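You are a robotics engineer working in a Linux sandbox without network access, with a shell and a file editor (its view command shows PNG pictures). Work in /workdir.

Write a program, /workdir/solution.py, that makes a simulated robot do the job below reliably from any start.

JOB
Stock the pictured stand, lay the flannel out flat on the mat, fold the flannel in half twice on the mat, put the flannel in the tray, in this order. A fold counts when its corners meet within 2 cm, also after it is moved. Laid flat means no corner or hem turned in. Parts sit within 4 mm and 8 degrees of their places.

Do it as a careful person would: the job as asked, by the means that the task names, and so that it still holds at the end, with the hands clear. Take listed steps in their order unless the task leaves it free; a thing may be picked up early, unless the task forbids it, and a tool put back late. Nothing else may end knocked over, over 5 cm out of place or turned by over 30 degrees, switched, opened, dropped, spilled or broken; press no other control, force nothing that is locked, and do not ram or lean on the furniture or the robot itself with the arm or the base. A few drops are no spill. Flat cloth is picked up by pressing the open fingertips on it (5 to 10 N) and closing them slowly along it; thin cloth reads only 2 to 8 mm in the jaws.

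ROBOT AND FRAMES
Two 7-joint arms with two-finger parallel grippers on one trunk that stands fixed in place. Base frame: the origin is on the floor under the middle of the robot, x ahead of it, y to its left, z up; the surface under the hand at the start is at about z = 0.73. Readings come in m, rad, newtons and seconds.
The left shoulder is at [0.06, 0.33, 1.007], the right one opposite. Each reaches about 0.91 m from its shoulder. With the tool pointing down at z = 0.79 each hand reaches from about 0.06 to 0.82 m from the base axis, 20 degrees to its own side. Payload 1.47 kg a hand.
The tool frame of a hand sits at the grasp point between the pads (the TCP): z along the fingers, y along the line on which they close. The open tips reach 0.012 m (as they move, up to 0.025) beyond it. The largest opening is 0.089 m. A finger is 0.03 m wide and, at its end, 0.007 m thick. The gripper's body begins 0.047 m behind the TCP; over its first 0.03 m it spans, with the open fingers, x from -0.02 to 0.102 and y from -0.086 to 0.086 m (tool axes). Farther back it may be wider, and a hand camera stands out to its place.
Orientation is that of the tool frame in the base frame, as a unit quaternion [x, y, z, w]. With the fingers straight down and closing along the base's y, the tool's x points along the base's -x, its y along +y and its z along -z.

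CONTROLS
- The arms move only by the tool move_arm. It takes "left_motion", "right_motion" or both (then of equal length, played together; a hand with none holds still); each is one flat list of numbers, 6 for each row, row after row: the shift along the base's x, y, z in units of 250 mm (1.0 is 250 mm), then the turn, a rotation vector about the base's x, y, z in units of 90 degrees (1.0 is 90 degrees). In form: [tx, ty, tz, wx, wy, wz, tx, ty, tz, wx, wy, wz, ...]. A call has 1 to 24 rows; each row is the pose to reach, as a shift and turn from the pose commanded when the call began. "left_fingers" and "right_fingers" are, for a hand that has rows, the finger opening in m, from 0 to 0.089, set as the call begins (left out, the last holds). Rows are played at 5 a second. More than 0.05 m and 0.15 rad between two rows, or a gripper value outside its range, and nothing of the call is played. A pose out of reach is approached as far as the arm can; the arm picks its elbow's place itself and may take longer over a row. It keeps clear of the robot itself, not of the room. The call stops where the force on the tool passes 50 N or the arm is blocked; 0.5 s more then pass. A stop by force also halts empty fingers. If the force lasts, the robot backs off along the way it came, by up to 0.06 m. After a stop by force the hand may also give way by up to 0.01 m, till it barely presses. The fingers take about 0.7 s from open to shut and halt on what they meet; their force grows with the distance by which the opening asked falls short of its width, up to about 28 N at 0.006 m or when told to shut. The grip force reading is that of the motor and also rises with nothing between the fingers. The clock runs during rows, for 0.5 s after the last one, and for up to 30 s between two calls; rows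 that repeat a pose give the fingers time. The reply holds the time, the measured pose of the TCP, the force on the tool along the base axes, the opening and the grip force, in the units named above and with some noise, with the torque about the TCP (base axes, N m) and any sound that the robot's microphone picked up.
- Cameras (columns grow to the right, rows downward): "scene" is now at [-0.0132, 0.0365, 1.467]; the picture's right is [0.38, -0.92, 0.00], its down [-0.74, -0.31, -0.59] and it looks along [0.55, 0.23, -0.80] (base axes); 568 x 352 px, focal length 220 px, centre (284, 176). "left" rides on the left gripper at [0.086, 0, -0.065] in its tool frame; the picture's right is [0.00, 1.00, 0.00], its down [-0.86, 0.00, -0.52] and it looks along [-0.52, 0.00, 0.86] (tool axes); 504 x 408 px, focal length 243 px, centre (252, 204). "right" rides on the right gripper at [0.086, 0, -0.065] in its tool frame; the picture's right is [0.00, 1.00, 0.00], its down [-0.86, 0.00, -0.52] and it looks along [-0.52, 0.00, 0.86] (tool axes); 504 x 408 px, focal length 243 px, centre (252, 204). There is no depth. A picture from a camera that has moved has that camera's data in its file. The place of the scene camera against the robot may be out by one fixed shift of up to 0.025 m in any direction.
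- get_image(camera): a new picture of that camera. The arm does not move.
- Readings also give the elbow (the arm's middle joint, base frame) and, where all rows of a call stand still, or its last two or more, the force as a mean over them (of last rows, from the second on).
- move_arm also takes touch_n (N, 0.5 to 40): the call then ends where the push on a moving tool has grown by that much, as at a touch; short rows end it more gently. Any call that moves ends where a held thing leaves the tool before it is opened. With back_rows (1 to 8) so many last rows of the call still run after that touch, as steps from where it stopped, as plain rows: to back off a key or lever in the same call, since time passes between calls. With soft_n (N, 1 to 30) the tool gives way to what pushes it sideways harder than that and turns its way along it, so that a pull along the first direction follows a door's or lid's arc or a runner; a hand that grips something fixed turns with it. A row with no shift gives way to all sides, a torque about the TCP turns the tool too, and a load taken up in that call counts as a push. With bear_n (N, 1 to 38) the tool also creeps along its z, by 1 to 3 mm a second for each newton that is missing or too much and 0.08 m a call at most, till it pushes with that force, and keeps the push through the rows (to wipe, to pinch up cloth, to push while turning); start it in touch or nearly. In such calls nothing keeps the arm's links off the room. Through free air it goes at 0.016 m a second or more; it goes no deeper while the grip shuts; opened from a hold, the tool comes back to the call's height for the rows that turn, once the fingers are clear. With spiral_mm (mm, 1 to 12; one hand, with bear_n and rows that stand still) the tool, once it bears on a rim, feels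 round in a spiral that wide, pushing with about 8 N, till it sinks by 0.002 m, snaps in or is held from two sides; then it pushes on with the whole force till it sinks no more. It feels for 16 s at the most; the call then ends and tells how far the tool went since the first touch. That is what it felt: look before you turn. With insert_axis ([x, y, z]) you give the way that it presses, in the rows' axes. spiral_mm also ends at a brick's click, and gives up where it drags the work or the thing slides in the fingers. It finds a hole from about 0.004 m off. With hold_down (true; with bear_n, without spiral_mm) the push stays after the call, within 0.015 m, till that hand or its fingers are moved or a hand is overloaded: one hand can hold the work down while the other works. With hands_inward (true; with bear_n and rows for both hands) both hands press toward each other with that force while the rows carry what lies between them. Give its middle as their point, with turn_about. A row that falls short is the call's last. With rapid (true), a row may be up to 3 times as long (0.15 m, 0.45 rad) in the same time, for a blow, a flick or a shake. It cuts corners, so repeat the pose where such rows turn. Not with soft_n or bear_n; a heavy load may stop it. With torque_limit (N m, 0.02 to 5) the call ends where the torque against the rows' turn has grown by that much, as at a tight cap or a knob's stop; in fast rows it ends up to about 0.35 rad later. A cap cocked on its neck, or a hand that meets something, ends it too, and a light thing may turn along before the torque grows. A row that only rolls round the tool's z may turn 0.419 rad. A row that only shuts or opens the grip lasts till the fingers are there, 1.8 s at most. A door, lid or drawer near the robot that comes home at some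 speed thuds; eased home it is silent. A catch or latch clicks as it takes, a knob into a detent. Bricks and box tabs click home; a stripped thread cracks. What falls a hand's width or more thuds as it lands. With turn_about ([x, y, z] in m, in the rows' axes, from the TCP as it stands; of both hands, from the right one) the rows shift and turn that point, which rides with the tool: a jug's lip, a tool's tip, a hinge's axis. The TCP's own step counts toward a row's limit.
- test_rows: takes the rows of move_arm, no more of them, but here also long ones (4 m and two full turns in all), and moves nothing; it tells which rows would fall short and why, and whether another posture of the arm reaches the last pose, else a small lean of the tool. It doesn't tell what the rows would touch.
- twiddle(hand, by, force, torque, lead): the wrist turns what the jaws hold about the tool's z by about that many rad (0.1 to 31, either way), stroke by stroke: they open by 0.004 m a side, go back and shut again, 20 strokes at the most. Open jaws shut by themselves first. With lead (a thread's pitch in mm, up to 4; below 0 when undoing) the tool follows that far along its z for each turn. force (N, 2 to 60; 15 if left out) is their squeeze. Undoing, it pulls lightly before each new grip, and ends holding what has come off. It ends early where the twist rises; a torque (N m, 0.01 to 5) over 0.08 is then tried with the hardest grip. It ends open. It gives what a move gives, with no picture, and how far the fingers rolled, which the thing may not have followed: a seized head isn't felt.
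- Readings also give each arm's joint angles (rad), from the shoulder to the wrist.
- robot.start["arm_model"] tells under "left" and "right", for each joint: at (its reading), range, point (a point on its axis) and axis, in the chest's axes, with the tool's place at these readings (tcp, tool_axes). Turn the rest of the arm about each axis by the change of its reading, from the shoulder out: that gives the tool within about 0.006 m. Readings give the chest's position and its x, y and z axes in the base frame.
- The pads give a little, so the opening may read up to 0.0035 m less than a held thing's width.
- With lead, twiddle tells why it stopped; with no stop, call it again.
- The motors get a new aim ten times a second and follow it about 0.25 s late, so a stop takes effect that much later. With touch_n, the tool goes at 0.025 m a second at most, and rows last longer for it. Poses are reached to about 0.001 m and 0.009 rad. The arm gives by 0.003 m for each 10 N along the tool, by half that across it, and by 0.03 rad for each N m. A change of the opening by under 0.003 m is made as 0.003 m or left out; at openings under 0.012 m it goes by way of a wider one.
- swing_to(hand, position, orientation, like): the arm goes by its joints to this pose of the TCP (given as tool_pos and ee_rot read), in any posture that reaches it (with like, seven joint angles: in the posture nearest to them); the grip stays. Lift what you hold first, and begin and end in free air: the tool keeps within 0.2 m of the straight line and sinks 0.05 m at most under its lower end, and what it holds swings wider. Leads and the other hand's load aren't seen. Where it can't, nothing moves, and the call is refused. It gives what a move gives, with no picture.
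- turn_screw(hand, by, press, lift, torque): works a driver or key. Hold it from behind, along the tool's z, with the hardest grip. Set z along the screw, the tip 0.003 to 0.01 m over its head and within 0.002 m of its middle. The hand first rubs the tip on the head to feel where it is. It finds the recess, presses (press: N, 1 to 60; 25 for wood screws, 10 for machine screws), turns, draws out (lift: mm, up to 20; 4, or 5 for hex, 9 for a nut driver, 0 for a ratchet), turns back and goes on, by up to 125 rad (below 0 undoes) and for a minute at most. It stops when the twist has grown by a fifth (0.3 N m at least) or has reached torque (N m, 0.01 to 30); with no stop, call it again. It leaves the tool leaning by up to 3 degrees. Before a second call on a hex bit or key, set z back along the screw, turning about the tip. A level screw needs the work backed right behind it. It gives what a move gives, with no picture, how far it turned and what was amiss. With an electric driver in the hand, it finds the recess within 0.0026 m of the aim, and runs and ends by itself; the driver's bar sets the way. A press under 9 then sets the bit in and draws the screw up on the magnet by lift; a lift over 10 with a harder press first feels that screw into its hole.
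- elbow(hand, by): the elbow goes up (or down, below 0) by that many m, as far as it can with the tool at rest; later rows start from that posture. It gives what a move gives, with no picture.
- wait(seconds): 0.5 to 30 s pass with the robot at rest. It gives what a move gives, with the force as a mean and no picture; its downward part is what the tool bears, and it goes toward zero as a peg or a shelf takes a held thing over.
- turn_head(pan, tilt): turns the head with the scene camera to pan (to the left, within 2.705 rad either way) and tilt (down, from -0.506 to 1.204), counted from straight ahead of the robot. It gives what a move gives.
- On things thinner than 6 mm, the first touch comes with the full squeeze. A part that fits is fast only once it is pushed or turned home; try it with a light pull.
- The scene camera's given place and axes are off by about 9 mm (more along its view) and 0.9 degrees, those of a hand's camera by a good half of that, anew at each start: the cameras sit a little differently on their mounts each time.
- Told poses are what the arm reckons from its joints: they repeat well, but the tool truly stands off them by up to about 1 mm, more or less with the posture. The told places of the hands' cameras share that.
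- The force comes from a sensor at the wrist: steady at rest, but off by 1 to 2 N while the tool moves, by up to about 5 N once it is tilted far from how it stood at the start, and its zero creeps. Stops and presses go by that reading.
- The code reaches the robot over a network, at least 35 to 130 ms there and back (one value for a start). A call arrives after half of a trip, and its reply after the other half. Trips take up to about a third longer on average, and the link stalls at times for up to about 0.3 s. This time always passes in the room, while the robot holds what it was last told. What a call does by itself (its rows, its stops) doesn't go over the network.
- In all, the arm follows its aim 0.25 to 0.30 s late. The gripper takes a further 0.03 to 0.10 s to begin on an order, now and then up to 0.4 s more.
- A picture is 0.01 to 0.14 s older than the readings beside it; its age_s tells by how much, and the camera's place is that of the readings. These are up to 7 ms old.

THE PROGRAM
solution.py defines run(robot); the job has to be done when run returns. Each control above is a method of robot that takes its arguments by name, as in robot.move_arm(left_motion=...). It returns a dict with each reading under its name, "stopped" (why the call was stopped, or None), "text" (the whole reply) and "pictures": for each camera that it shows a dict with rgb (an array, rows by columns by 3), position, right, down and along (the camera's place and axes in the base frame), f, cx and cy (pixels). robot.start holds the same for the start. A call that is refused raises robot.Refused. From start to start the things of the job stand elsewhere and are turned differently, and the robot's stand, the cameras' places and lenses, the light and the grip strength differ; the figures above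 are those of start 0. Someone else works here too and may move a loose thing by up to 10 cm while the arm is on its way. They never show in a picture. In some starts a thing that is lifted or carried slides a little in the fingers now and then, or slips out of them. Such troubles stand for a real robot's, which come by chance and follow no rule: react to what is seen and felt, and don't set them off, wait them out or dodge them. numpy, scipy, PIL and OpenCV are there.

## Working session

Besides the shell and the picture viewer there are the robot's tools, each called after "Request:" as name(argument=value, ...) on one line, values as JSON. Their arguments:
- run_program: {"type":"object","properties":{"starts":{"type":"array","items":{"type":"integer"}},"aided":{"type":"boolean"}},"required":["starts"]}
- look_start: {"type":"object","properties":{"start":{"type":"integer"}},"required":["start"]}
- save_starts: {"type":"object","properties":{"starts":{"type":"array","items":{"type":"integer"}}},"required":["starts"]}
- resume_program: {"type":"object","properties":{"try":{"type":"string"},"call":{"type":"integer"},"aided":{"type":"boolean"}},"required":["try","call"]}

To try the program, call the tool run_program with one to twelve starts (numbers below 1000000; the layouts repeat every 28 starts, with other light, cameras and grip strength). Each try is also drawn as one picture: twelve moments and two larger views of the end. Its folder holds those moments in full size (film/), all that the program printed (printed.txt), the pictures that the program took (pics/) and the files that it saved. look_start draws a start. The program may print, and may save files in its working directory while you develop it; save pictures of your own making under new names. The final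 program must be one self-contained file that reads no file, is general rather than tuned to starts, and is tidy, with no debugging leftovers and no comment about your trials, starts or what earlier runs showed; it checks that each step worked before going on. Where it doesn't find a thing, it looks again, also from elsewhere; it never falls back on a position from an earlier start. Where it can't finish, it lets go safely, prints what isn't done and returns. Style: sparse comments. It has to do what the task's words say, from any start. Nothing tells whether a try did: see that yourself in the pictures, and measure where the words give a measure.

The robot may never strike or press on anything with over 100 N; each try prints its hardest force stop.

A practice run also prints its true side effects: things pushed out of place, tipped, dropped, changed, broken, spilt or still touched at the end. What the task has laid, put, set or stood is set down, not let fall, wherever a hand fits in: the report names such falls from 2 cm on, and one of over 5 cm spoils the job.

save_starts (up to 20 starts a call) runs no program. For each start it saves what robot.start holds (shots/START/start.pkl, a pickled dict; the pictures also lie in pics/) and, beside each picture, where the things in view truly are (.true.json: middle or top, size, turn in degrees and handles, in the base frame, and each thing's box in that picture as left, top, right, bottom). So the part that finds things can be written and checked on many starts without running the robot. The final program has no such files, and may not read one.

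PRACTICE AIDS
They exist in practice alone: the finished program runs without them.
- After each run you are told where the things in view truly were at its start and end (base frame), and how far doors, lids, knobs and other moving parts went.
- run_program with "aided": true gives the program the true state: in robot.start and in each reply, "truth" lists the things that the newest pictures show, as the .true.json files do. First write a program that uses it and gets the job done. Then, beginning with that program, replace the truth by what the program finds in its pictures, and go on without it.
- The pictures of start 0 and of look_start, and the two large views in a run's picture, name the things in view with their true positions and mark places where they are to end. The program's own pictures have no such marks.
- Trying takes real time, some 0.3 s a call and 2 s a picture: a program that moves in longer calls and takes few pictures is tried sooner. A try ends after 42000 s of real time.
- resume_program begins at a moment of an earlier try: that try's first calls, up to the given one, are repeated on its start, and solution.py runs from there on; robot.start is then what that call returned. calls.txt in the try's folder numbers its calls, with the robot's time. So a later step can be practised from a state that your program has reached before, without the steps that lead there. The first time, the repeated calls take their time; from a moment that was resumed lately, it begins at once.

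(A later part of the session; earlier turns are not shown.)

View /workdir/view/a.png

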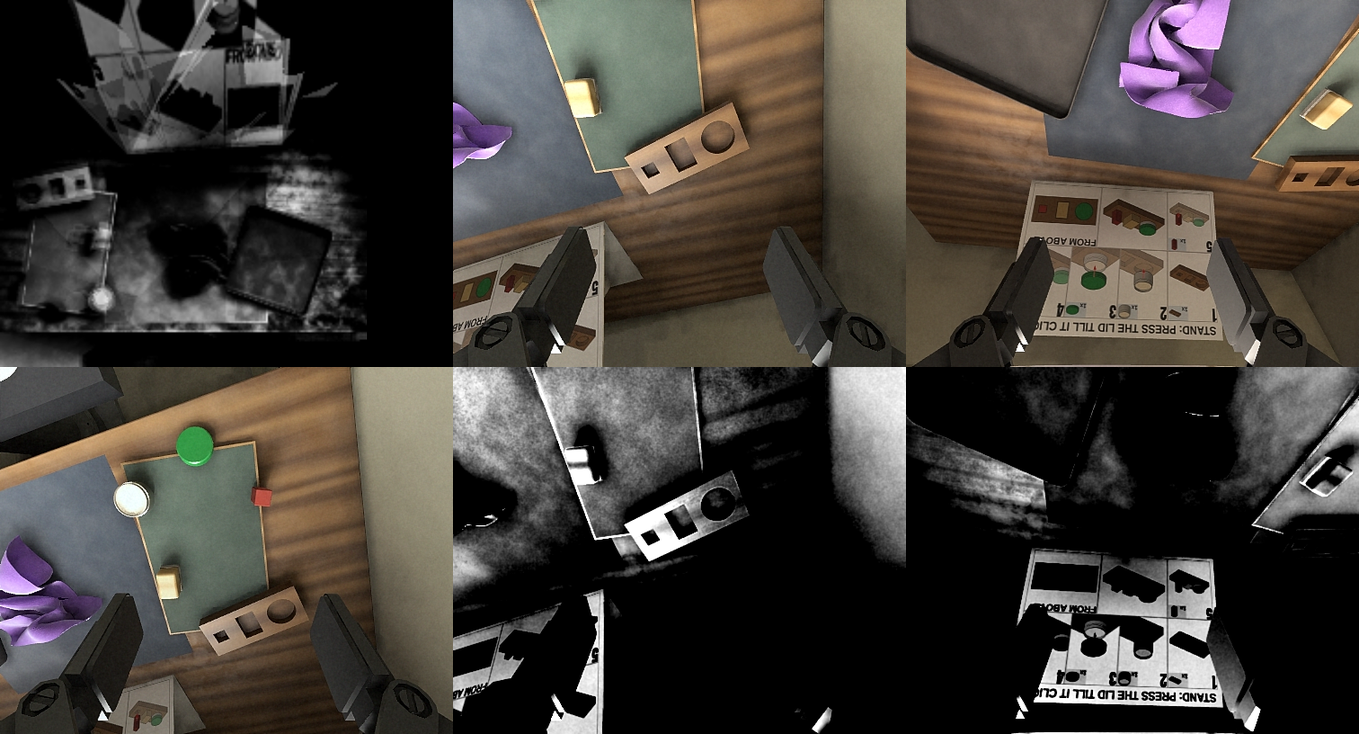

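```bash
cd /workdir; wc -l src/*.py; cat src/50_cloth.py
```

```text
   286 src/10_core.py
   127 src/20_view.py
   340 src/25_shape.py
   131 src/28_bench.py
   436 src/30_stand.py
   123 src/40_outline.py
   121 src/45_room.py
   544 src/50_cloth.py
    22 src/90_main.py
  2130 total

# ---------------------------------------------------------------- handling the flannel

# depth: how far in from a hem or crease the cloth is held. overlap: how far in from its side. gap, gathered: the openings
# between which the pressed fingers gather a ridge. drift: how far the hand moves inward meanwhile, so that the outer finger
# sweeps an edge up. tilt: sets both fingertips down. press: the push. rise: how far the hand lifts off before it shuts.
# top: the cloth's height.
Bite = namedtuple("Bite", "depth overlap gap gathered drift tilt press rise top")
HEM = Bite(0.034, 0.012, 0.044, 0.012, 0.016, 0.02, 6, 0, 0.002)
SHEET = Bite(0.018, 0.012, 0.036, 0.012, 0, 0, 6, 0, 0.002)
CREASE = Bite(0.018, 0.012, 0.052, 0.026, 0, 0, 8, 0.0075, 0.004)
LAYERS = Bite(0.018, 0.017, 0.04, 0.028, 0, 0, 6, 0.009, 0.004)
PACKET = Bite(0.036, 0.012, 0.048, 0.012, 0.018, 0.04, 7, 0, 0.007)
LEANS = sorted(grid(np.linspace(-0.7, 0.7, 15), np.linspace(-0.4, 0.4, 9)), key=lambda lean: lean ** 2 @ [1, 3])
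Stop = namedtuple("Stop", "place height yaw")
Spot = namedtuple("Spot", "middle way run_up")


class Pinch(namedtuple("Pinch", "hand mark offset yaw inward bite cost")):
    """A pinch beside a mark, which is a point of the flannel's outline."""

    @staticmethod
    def across(hand, mark, along, inward, bite, flip, inset=0.0):
        offset = inward * (bite.depth - bite.gap / 2) * (bite.drift > 0) + along * (bite.overlap + inset)
        yaw = wrap(angle_of(along) + flip, azimuth(hand, mark + offset) - PI)
        return Pinch(hand, mark, offset, yaw, inward, bite, 1.0 * (flip != 0) + 20 * inset)

    @property
    def held(self):
        return self.mark + self.offset + self.inward * self.bite.drift

    def with_bite(self, **changes):
        return self._replace(bite=self.bite._replace(**changes))

    def pose(self, z):
        return Pose.by_point(vec(self.mark + self.offset, z), self.yaw, self.inward * self.bite.tilt)


def abreast(middle, facing, span):
    """The places of the two hands side by side."""
    return {hand: middle + side * span / 2 * left_of(heading(facing)) for hand, side in zip(HANDS, (1, -1))}


def trailing(length, run_up, floor=0.0):
    """How far short of their last place, and how high, the hands pass as they lay down cloth that hangs by length.
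    The lower hem touches down at a glancing angle, so that it is dragged out straight and not turned under."""
    return [(length + run_up, length + 0.04), (length + run_up, length + 0.006), (length - 0.025, length - 0.019),
            (0.03, floor + 0.035), (0.012, floor + 0.016), (0, floor + 0.008)]


class Hands:
    """Pinches, carries and lets go of cloth."""

    def __init__(self, bench):
        self.bench, self.rig = bench, bench.rig
        self.holding, self.missed = {}, []

    # ---- planning

    def lack(self, hand, pose, gap):
        """By how much reach and room fall short at a pose, in m."""
        elbow_room = norm((pose.point([0, 0, -0.25]) - SHOULDER[hand])[:2]) - 0.225
        slacks = [reach_slack(hand, pose) - 0.012, elbow_room, 0.08 * (wrist_slack(hand, pose) - 0.28),
                  3 * self.bench.hand_room(pose, gap, 0, floor=TABLE - 0.005)]
        return -sum(min(0, slack) for slack in slacks)

    def strain(self, pinch):
        """How awkward a pinch is; one like a pinch that has missed counts as more so."""
        lack = self.lack(pinch.hand, pinch.pose(self.bench.support(pinch.held) + 0.005), pinch.bite.gap)
        misses = sum(norm(pinch.held - other.held) < 0.03 and abs(wrap(pinch.yaw - other.yaw, 0, PI)) < 0.3 for other in self.missed)
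        return pinch.cost + 0.6 * misses + (np.inf if lack > 0.008 else 100 * lack)

    def posture(self, hand, stop, way):
        """The most upright pose for a stop, leaning along the way rather than aside, with its cost."""
        best = (np.inf, None)
        for ahead, aside in LEANS:
            cost = ahead ** 2 + 3 * aside ** 2
            if cost > best[0]:
                break
            height = TABLE + stop.height + 0.017 * (abs(ahead) + abs(aside))
            pose = Pose.by_point(vec(stop.place, height), stop.yaw, ahead * way + aside * left_of(way))
            best = min(best, (cost + 200 * self.lack(hand, pose, 0.028), pose), key=lambda option: option[0])
        crossed = max(0, -stop.place[1] * np.sign(SHOULDER[hand][1]) - 0.3)
        return best[0] + 8 * crossed, best[1]

    def routes(self, stops, way):
        """The hands' poses for their stops, and how awkward they are at the worst."""
        postures = {hand: [self.posture(hand, stop, way) for stop in stops[hand]] for hand in stops}
        routes = {hand: [pose for _, pose in postures[hand]] for hand in stops}
        crowding = max(max(0, 0.012 - apart(a, b)) for a, b in zip(*routes.values())) if len(routes) > 1 else 0
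        return routes, sum(max(cost for cost, _ in postures[hand]) for hand in stops) + 1000 * crowding

    def best_pair(self, options, stops_of, way, limit):
        """The easiest pair of pinches, of each hand's options, with which the stops can be reached; with its cost."""
        rated = [[(self.strain(pinch), pinch) for pinch in options[hand]] for hand in HANDS]
        best = (limit, None)
        for (first, left), (second, right) in sorted(itertools.product(*rated), key=lambda pair: pair[0][0] + pair[1][0])[:12]:
            if first + second >= best[0]:
                break
            pair = {"left": left, "right": right}
            best = min(best, (first + second + self.routes(stops_of(pair), way)[1], pair), key=lambda option: option[0])
        return best

    # ---- handling

    def holds(self):
        """Whether each hand that had cloth still has it."""
        kept = {hand: pinch for hand, pinch in self.holding.items() if self.rig.gap(hand) > 0.0007}
        whole, self.holding = len(kept) == len(self.holding), kept
        return whole

    def tips(self, hand):
        return self.rig.pose(hand).point([0, 0, tip_reach(0)])

    def hover(self, pinch):
        arrived = self.bench.travel(pinch.hand, pinch.pose(self.bench.support(pinch.held) + 0.06), fingers=pinch.bite.gap)
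        if arrived:
            self.rig.raise_elbow(pinch.hand)
        else:
            self.missed.append(pinch)
        return arrived

    def press(self, pinches):
        """Sets the open fingertips on the cloth. Returns whether they bear on it."""
        rig, force = self.rig, max(pinch.bite.press for pinch in pinches)
        rig.move({pinch.hand: [pinch.pose(self.bench.support(pinch.held) + pinch.bite.top + 0.003)] for pinch in pinches}, step=0.012, rest=1)
        return self.bear([pinch.hand for pinch in pinches], force)

    def bear(self, hands, force):
        return any(self.rig.stay(hands, 7, bear_n=force) and all(self.rig.force(hand)[2] > 0.4 * force for hand in hands) for _ in range(3))

    def tilt_down(self, pinch):
        """Tilts a hand that presses on a heap of cloth till its outer finger touches the ground beside it."""
        rig, hand, gap = self.rig, pinch.hand, pinch.bite.gap
        for _ in range(2):
            ends = rig.pose(hand).point(grid([0], (-gap / 2 - 0.003, gap / 2 + 0.003), [tip_reach(gap)]))
            aloft = ends[:, 2].min() - self.bench.support(pinch.held)
            dbg("  aloft", hand, round(aloft * 1000, 1))
            if aloft > 0.001:
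                pinch = pinch.with_bite(tilt=pinch.bite.tilt + min(0.15, (aloft + 0.0005) / (gap + 0.006)))
                rig.go(hand, pinch.pose(self.tips(hand)[2]), rest=1)
                self.bear([hand], pinch.bite.press)
            else:
                break

    def close(self, pinches, bearing):
        """Closes the pressed fingers step by step and lifts a little. Returns whether each hand has caught cloth."""
        rig, bite, hands = self.rig, pinches[0].bite, [pinch.hand for pinch in pinches]
        steps = max(1, round((bite.gap - bite.gathered) / 0.008))
        for opening in np.linspace(bite.gap, bite.gathered, steps + 1)[1:]:
            if bearing:
                rig.move({pinch.hand: [rig.aim[pinch.hand].moved(vec(pinch.inward * bite.drift / steps, 0))] for pinch in pinches},
                         fingers=opening, bear_n=bite.press)
                bearing = not rig.now["stopped"]
        if bearing:
            if bite.rise:
                rig.move({hand: [rig.aim[hand].moved(bite.rise * UP)] for hand in hands}, rest=1)
            rig.stay(hands, 1, fingers=0)
            dbg("  shut", [rig.gap(hand) for hand in hands])
            dbg_look(self, "shut", hands)
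        rig.move({pinch.hand: [Pose.by_point(self.tips(pinch.hand) + 0.02 * UP, pinch.yaw)] for pinch in pinches}, step=0.008, rest=1)
        dbg("pinch", bearing, hands, [rig.gap(hand) for hand in hands])
        empty = [pinch for pinch in pinches if not bearing or rig.gap(pinch.hand) < 0.0015]
        self.holding.update((pinch.hand, pinch) for pinch in pinches if bearing and rig.gap(pinch.hand) >= 0.0015)
        self.missed += empty
        if empty:
            rig.stay([pinch.hand for pinch in empty], 3, fingers=bite.gap)
        return not empty

    def take_tip(self, pinch):
        """Goes over a tip of the flannel, follows it if it has shifted and pinches it. Returns whether the hand holds it."""
        for _ in range(4):
            if self.strain(pinch) == np.inf or not self.hover(pinch):
                break
            into = unit(pinch.held - pinch.mark)
            near = Outline(self.rig.look(pinch.hand), pinch.mark, 0.24, self.bench.support(pinch.held) - TABLE + pinch.bite.top)
            tip = near.tip_near(pinch.mark, into)
            dbg("near", pinch.hand, None if tip is None else (tip - pinch.mark) * 1000, corner_truth(pinch.mark if tip is None else tip))
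            if tip is not None and self.strain(pinch._replace(mark=tip)) < np.inf:
                pinch = pinch._replace(mark=tip)
            if near.covers(pinch.mark + pinch.offset):
                bearing = self.press([pinch])
                if bearing and pinch.bite.drift and not near.covers(pinch.mark + pinch.offset - pinch.inward * pinch.bite.gap / 2):
                    self.tilt_down(pinch)
                if self.close([pinch], bearing):
                    return True
                pinch = pinch._replace(offset=pinch.offset + 0.007 * into)
            elif near.found:
                pinch = pinch._replace(mark=near.outermost(pinch.mark, -into))
            else:
                break
        self.missed.append(pinch)
        return False

    def take_sheet(self, pinches):
        """Pinches with the hovering hands at once; one that comes up empty tries again with a wider bite."""
        for wider in (0, 0.008, 0.02):
            pinches = [pinch for pinch in pinches if pinch.hand not in self.holding]
            trying = [pinch.with_bite(gap=pinch.bite.gap + wider) for pinch in pinches]
            if wider:
                self.rig.stay([pinch.hand for pinch in trying], 2, fingers=trying[0].bite.gap)
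            if self.close(trying, self.press(trying)):
                return True
        return False

    def take_layers(self, crease, hems):
        """Pinches two layers at their open hems. Lifting their crease first raises one arch in both."""
        rig = self.rig
        lowest = 0.036 if rig.gap(crease.hand) > 0.003 else 0.044
        for higher, gap in ((0, hems.bite.gap), (0.01, 0.036), (0.02, 0.034)):
            rig.move({crease.hand: [Pose.by_point(vec(crease.held, TABLE + lowest + higher), crease.yaw)]}, step=0.008, rest=2)
            rig.stay(hems.hand, 1, fingers=gap)
            pinch = hems.with_bite(gap=gap)
            if self.close([pinch], self.press([pinch])) and 0.0041 < rig.gap(hems.hand) < 0.0075:
                return self.holds()
            self.undo(pinch)
        return False

    def undo(self, pinch):
        """Lets go of a ridge and spreads it again under the opening fingers."""
        rig, hand, bite = self.rig, pinch.hand, pinch.bite
        self.holding.pop(hand, None)
        rig.go(hand, pinch.pose(TABLE + bite.top + 0.006), step=0.008, rest=1)
        rig.stay(hand, 2, fingers=bite.gathered)
        if self.press([pinch]):
            for opening in np.linspace(bite.gathered, bite.gap + 0.006, 3)[1:]:
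                rig.stay(hand, 1, fingers=opening, bear_n=bite.press)
        rig.go(hand, pinch.pose(TABLE + 0.035), step=0.008, rest=1)
        dbg_look(self, "undone", [hand])

    def take_both(self, pair, outline):
        """Pinches with both hands, if the flannel still lies as outlined. Returns whether both hold it."""
        self.bench.park("left")
        if not (self.hover(pair["right"]) and self.hover(pair["left"]) and outline.unmoved([self.rig.look(hand) for hand in HANDS])):
            return False
        if pair["right"].bite.rise:
            return self.take_sheet([pair["left"]]) and self.take_layers(pair["left"], pair["right"])
        return self.take_sheet(pair.values())

    def carry(self, stops, way, step, rest=0, **options):
        """Takes the held cloth through stops. Returns whether all went well."""
        done = self.rig.move(self.routes(stops, way)[0], step=step, rest=rest, **options)
        if not done and self.rig.bumped():
            self.bench.bumps += 1
        return self.holds() and (done or "touch_n" in options)

    def release(self, way, sweep=0.0):
        """Opens the hands and lifts them; with a sweep, the rear fingers first stroke the pinched hem flat."""
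        rig, hands = self.rig, sorted(self.holding)
        ends = {hand: Stop(self.tips(hand)[:2], self.tips(hand)[2] - TABLE, rig.aim[hand].yaw) for hand in hands}
        middle = np.mean([end.place for end in ends.values()], 0)
        rig.stay(hands, 2, fingers=0.028)
        self.holding = {}
        strokes = [([(0.005, 0), (0.5 * sweep, -0.004), (sweep, -0.004)], 0.006)] if sweep else []
        for path, step in strokes + [([(sweep + 0.004, 0.012), (sweep + 0.012, 0.05)], 0.014)]:
            self.carry({hand: [Stop(end.place + way * ahead + 0.16 * min(ahead, sweep) * unit(end.place - middle), end.height + up, end.yaw)
                               for ahead, up in path] for hand, end in ends.items()}, way, step, rest=1)

    def let_go(self):
        """Sets down whatever cloth the hands still hold; what hangs from them is trailed over the mat toward the robot."""
        self.holds()
        for hand in set(HANDS) - set(self.holding):
            if self.holding:
                self.rig.go(hand, self.rig.aim[hand].moved(0.03 * UP), fingers=0.03)
                self.bench.park(hand)
        if self.holding:
            pinches, mat = dict(self.holding), self.bench[MAT].p
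            middle = np.mean([self.tips(hand) for hand in pinches], 0)
< truncated lines 280-325 >
...     middle = bench[MAT].p + [x, y, 0]
            points, line = (turned(toward + turn).apply(part) + middle for part in (rim, touchdown))
            rooms = vec(bench[MAT].inset(points).min() + 0.006, -bench[TRAY].inset(points).max() - 0.02, 0.003 - bench[BOARD].inset(points).max(),
                        bench[STAND].distance(points).min(), bench[LEAFLET].distance(points).min() - 0.04)
            short = max(0, bench[TRAY].inset(line).max() + 0.005, bench[LEAFLET].inset(line).max() + 0.005)
            handiness = 2 * np.abs(middle[:2] - self.HANDY).sum() + 0.5 * abs(turn) + 10 * max(0, middle[1] - 0.3)
            options.append((np.exp(-rooms / 0.012).sum() + handiness + 6 * short, Spot(middle[:2], heading(toward + turn), max(0.03, run_up - short))))
        return min(options, key=lambda option: option[0])[1]

    # ---- laying it out flat

    @staticmethod
    def pinches(hand, tip, side):
        """Ways of pinching a tip: a flat one across the hem that leaves it on that side, a rolled one across its point."""
        rolled = 1 - rises(tip.angle, 0.9, 1.3)
        for twist, flip in grid((0, 0.4, -0.4, 0.8, 1.2), (0, PI)):
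            along = heading(angle_of(tip.ways[side]) + side * (rolled * tip.angle / 2 + twist))
            flat = Pinch.across(hand, tip.p, along, side * left_of(along), HEM, flip)
            share = max(rolled, rises(twist, 0.2, 0.8))
            offset = (1 - share) * flat.offset + share * 0.022 * unit(tip.ways[1] + tip.ways[-1])
            yield flat._replace(offset=offset, cost=0.1 * (flip != 0) + 1.2 * abs(twist)).with_bite(drift=HEM.drift * (share < 0.5))

    @staticmethod
    def laying(pair, spot, span):
        """The stops that trail the hanging flannel onto the mat, from its far side toward the robot."""
        facing, length = angle_of(-spot.way), SIDE - HEM.depth
        turn = wrap(facing + PI / 2 - angle_of(pair["left"].mark - pair["right"].mark))
        path = [(length - 0.07, length + 0.04)] + trailing(length, spot.run_up)
        return {hand: [Stop(abreast(spot.middle - (short + SIDE / 2 - length) * spot.way, facing, span)[hand], up,
                            wrap(facing + PI / 2, pinch.yaw + turn, PI)) for short, up in path] for hand, pinch in pair.items()}

    def lifting(self, pair, spot, span):
        """The stops that lift the held hem from where the hands are and turn it across the spot."""
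        tips, stops = {hand: self.tips(hand)[:2] for hand in HANDS}, {hand: [] for hand in HANDS}
        across, middle = tips["left"] - tips["right"], (tips["left"] + tips["right"]) / 2
        top = {hand: laying[0] for hand, laying in self.laying(pair, spot, span).items()}
        goal, turn = (top["left"].place + top["right"].place) / 2, wrap(angle_of(spot.way) - PI / 2 - angle_of(across))
        for share, rise in ((0, 0.2), (0.15, 0.45), (0.4, 0.7), (0.7, 0.9), (1, 1)):
            places = abreast(middle + share * (goal - middle), angle_of(-spot.way) - (1 - share) * turn, span + (1 - rise) * (norm(across) - span))
            for hand in HANDS:
                stops[hand].append(Stop(places[hand], top[hand].height * rise, pair[hand].yaw + share * (top[hand].yaw - pair[hand].yaw)))
        return stops

    def choose(self, outline, spot):
        """The best pinches at the two ends of a hem, in the order in which to make them; None if no hem can be taken."""
        def stops_of(pair):
            return {hand: stops[2::4] for hand, stops in self.laying(pair, spot, SIDE - 2 * HEM.overlap).items()}

        def just_laid(*tips):
            return all(any(norm(tip.p - end) < 0.045 for end in self.laid_edge) for tip in tips)

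        # Taking the edge just laid again only helps a flannel that is nearly open.
        again = np.interp(outline.area / SIDE ** 2, (0.84, 0.88, 0.94, 0.98), (3, -1, -1, 0)) + 1.5 * self.repeats
        hems = sorted(((cost + again * just_laid(a, b), a, b) for cost, a, b in outline.hems()), key=lambda hem: hem[0])
        best = (hems[0][0] + 4 if hems else 0, None, False)
        for (cost, a, b), (first, second) in itertools.product(hems, (HANDS, HANDS[::-1])):
            turn = abs(wrap(angle_of(spot.way) - PI / 2 - angle_of(a.p - b.p if first == "left" else b.p - a.p)))
            cost += 0.3 * turn
            if cost < best[0] and turn < 1.9:
                options = {first: list(self.pinches(first, a, 1)), second: list(self.pinches(second, b, -1))}
                strain, pair = self.best_pair(options, stops_of, -spot.way, best[0] - cost)
                if pair:
                    best = (cost + strain, [pair[first], pair[second]][::1 if a.angle < b.angle else -1], just_laid(a, b))
        dbg("choose %.2f" % best[0], best[1] and [(p.hand, p.mark, round(p.yaw, 2), p.bite.drift > 0, corner_truth(p.mark)) for p in best[1]])
        self.repeats = (self.repeats + 1) * best[2]
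        return best[1]

    def take_hem(self, first, second):
        """Pinches one tip, draws it aside if the other hand needs the room, and pinches the other."""
        self.bench.park(second.hand)
        if not self.take_tip(first):
            return False
        away = unit(first.mark - second.mark)
        for shift in np.arange(0, 0.13, 0.02):
            stop = Stop(self.holding[first.hand].held + away * shift, 0.02 + 0.012 * (shift > 0), first.yaw)
            pose = self.posture(first.hand, stop, away)[1]
            if min(apart(pose, second.pose(TABLE + up)) for up in (0, 0.06)) > 0.025:
                break
        if shift > 0 and not self.carry({first.hand: [stop]}, away, 0.02, rest=1):
            return False
        return self.take_tip(second) and len(self.holding) == 2

    def lay(self, pair, spot):
        """Lifts the held hem, draws it taut and lays the flannel on the spot."""
        way, widest = -spot.way, SIDE - 2 * HEM.overlap + 0.008
        span = min(norm(self.tips("left") - self.tips("right")), widest - 0.015)
        while span < 0.25 and self.routes(self.lifting(pair, spot, span), way)[1] > 2:
            span += 0.02
        if not self.carry(self.lifting(pair, spot, span), way, 0.035, rest=2):
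            return
        if not self.carry({hand: stops[:1] for hand, stops in self.laying(pair, spot, widest).items()}, way, 0.003, touch_n=4):
            return
        dbg("stretched", span, norm(self.tips("left") - self.tips("right")), self.rig.gap("left"), self.rig.gap("right"))
        laying = self.laying(pair, spot, norm(self.tips("left") - self.tips("right")) - 0.005)
        if not self.carry({hand: stops[:3] for hand, stops in laying.items()}, way, 0.025, rest=3):
            return
        dbg_look(self, "hang")
        if self.carry({hand: stops[3:] for hand, stops in laying.items()}, way, 0.026, rest=2):
            self.place, self.laid_edge, self.missed = spot.middle, [self.tips(hand)[:2] + 0.02 * spot.way for hand in HANDS], []
            self.release(spot.way, HEM.depth + 0.026)

    def draw(self, outline):
        """Draws a tip of the flannel out, and toward the place where both hands reach well."""
        shift, mat, options = (self.HANDY + self.bench[MAT].p[:2]) / 2 - outline.middle, self.bench[MAT].p[:2], []
        for tip, hand, side in itertools.product(outline.tips, HANDS, (1, -1)):
            outward = unit(tip.p - outline.middle)
            goal = np.clip(tip.p + shift + 0.05 * outward, mat - 0.17, mat + 0.17)
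            for pinch in self.pinches(hand, tip, side):
                stop = Stop(goal, 0.03, wrap(pinch.yaw, azimuth(hand, goal) - PI))
                if abs(stop.yaw - pinch.yaw) < 1:
                    options.append((self.strain(pinch) + tip.angle - 15 * outward @ (goal - tip.p), pinch, stop))
        options = [(cost + self.posture(pinch.hand, stop, pinch.inward)[0], pinch, stop)
                   for cost, pinch, stop in sorted(options, key=lambda option: option[0])[:12] if cost < np.inf]
        if not options:
            raise Trouble("the flannel lies where no hand can pinch it")
        _, pinch, stop = min(options, key=lambda option: option[0])
        dbg("draw", pinch.hand, pinch.mark, stop.place, corner_truth(pinch.mark))
        self.bench.park(other_hand(pinch.hand))
        if self.take_tip(pinch) and self.carry({pinch.hand: [stop]}, pinch.inward, 0.015, rest=1):
            self.place = (outline.middle + stop.place) / 2

    def spread(self, outline):
        """One step toward a flat flannel: a hem is taken and laid afresh or, if none can be, a tip is drawn out."""
        spot = self.spot(PI, SIDE, SIDE, 0.08)
        dbg("spot", spot.middle - self.bench[MAT].p[:2], spot)
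        self.passes += 1
        pinches = self.choose(outline, spot)
        if pinches is None:
            self.draw(outline)
        elif self.take_hem(*pinches):
            self.lay({pinch.hand: pinch for pinch in pinches}, spot)

    def is_flat(self, outline):
        return outline.unevenness() < 0.009 + 0.0007 * min(self.passes, 10) and self.bench[MAT].inset(outline.corners).min() > -0.012

    # ---- folding and stowing

    def moving(self, pair, spot):
        """The stops that lift the flannel by a crease till it hangs, and trail it down on a spot."""
        left, right = (pair[hand].held for hand in HANDS)
        turn, length = wrap(angle_of(spot.way) + PI / 2 - angle_of(left - right), 0, PI), SIDE / 2 - SHEET.depth
        aside = left_of(spot.way) * (sum(pinch.offset for pinch in pair.values()) @ turned(-turn).apply(vec(left_of(spot.way), 0))[:2]) / 2
        end = spot.middle + spot.way * (length - SIDE / 4) + aside
        floor = self.bench.support(spot.middle) - TABLE + pair["left"].bite.top / 2
        path = [((left + right) / 2, length + 0.04, 0)]
        path += [(end - spot.way * short, up, turn) for short, up in trailing(length, spot.run_up, floor)]
        span = norm(left - right) * (1.01 if pair["right"].bite.rise else 0.99)
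        return {hand: [Stop(abreast(place, angle_of(left - right) - PI / 2 + twist, span)[hand], up, pinch.yaw + twist)
                       for place, up, twist in path] for hand, pinch in pair.items()}

    def take_up(self, outline, marks, bites, spot):
        """Lifts the flannel by the line between two marks and brings it to where it starts to trail. Returns whether it did."""
        along = unit(marks[1] - marks[0])
        options = {hand: [Pinch.across(hand, mark, side * along, left_of(along), bite, flip, inset)
                          for flip, inset in grid((0, PI), (0, 0.017, 0.034, 0.05) if bite is SHEET else [0])]
                   for hand, mark, bite, side in zip(HANDS, marks, bites, (1, -1))}
        cost, pair = self.best_pair(options, lambda pair: self.moving(pair, spot), spot.way, 12)
        dbg("plan", round(cost, 2), spot, pair and [(p.mark, round(p.yaw, 2)) for p in pair.values()])
        if not (pair and self.take_both(pair, outline)):
            return False
        self.place = spot.middle
        return self.carry({hand: stops[:2] for hand, stops in self.moving(pair, spot).items()}, spot.way, 0.022, rest=1)

    def lay_down(self, spot):
        dbg_look(self, "high")
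        stops = self.moving(self.holding, spot)
        if (self.carry({hand: stops[hand][1:3] for hand in HANDS}, spot.way, 0.02, rest=2)
                and self.carry({hand: stops[hand][3:] for hand in HANDS}, spot.way, 0.024, rest=1)):
            dbg_look(self, "down")
            self.place, self.laid_edge = spot.middle, [self.tips(hand)[:2] + 0.02 * spot.way for hand in HANDS]
            self.release(spot.way)

    def fold(self, outline, ends, bites, spot):
        """Folds the flannel along the line between two ends: its halves hang together and are laid down as one.
        The half that lands below takes the outer way round the bend, so it is left a little longer."""
        marks = np.array([outline.nearest(*ends), outline.nearest(*ends[::-1])]) - 0.002 * spot.way
        if self.take_up(outline, marks, bites, spot):
            self.lay_down(spot)

    def first_fold(self, outline):
        """Leaves a strip with its crease on the left."""
        near_left, near_right, far_right, far_left = outline.corners
        self.fold(outline, [(far_left + far_right) / 2, (near_left + near_right) / 2], (SHEET, SHEET), self.spot(PI / 2, SIDE / 2, SIDE, 0.11))

    def second_fold(self, outline):
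        """Leaves a packet with its new crease toward the robot."""
        near_left, near_right, far_right, far_left = outline.box
        self.fold(outline, [(near_left + far_left) / 2, (near_right + far_right) / 2], (CREASE, LAYERS), self.spot(PI, SIDE / 2, SIDE / 2, 0.11))

    def stow(self, outline):
        """Carries the packet by its second crease and draws it into the tray over the far rim."""
        def spot_in(tray):
            return Spot(tray.p[:2], -heading(tray_heading(tray)), 0.08)

        tray = Clearer(self.bench).find_tray()
        if self.take_up(outline, outline.box[:2], (PACKET, PACKET), spot_in(tray)):
            seen = find_level(TRAY, [self.rig.look(hand) for hand in HANDS], tray.p, np.arange(0, PI / 2, 0.04))
            dbg("tray from above", seen.score, against_truth(seen))
            if seen.score > 0.3 and 0.008 < norm(seen.p - tray.p) < 0.13:
                tray = self.bench.note(seen)
            self.lay_down(spot_in(tray))

    def is_stowed(self, outline):
        tray = fit(self.bench[TRAY], [outline.view], (8, 6, 4, 3, 2), LEVEL)
        dbg("tray at last", tray.score, against_truth(tray), tray.inset(outline.points).min())
        return outline.is_folded(SIDE / 2, SIDE / 2) and tray.score > 0.3 and tray.inset(outline.points).min() > 0.003

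    def run(self):
        """Does one step at a time and looks; a flannel that has come undone is laid out afresh."""
        steps = [(self.spread, self.is_flat, 0.42, HEM.top, "lay the flannel out flat"),
                 (self.first_fold, lambda outline: outline.is_folded(SIDE / 2, SIDE), 0.35, CREASE.top, "fold the flannel once"),
                 (self.second_fold, lambda outline: outline.is_folded(SIDE / 2, SIDE / 2), 0.28, PACKET.top, "fold the flannel again"),
                 (self.stow, self.is_stowed, 0.3, PACKET.top, "put the flannel in the tray")]
        self.bench.lowest = TABLE + 0.13
        Clearer(self.bench).run()
        done, stalls, outline = 0, 0, self.look()
        for _ in range(self.MOST_STEPS):
            step, _, height, top, name = steps[done]
            step(outline)
            self.let_go()
            outline = self.look(height, top)
            if steps[done][1](outline):
                done, stalls = done + 1, 0
            elif done and stalls < 2 and (steps[done - 1][1](outline) or done == 1 and outline.unevenness() < 0.016):
                stalls += 1
            elif done:
                done = 0
            dbg("STEP", name, "->", done, "t=%.0f" % self.rig.now["t"])
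            if done == len(steps):
                return
        raise Trouble("it could not " + steps[done][4])
```

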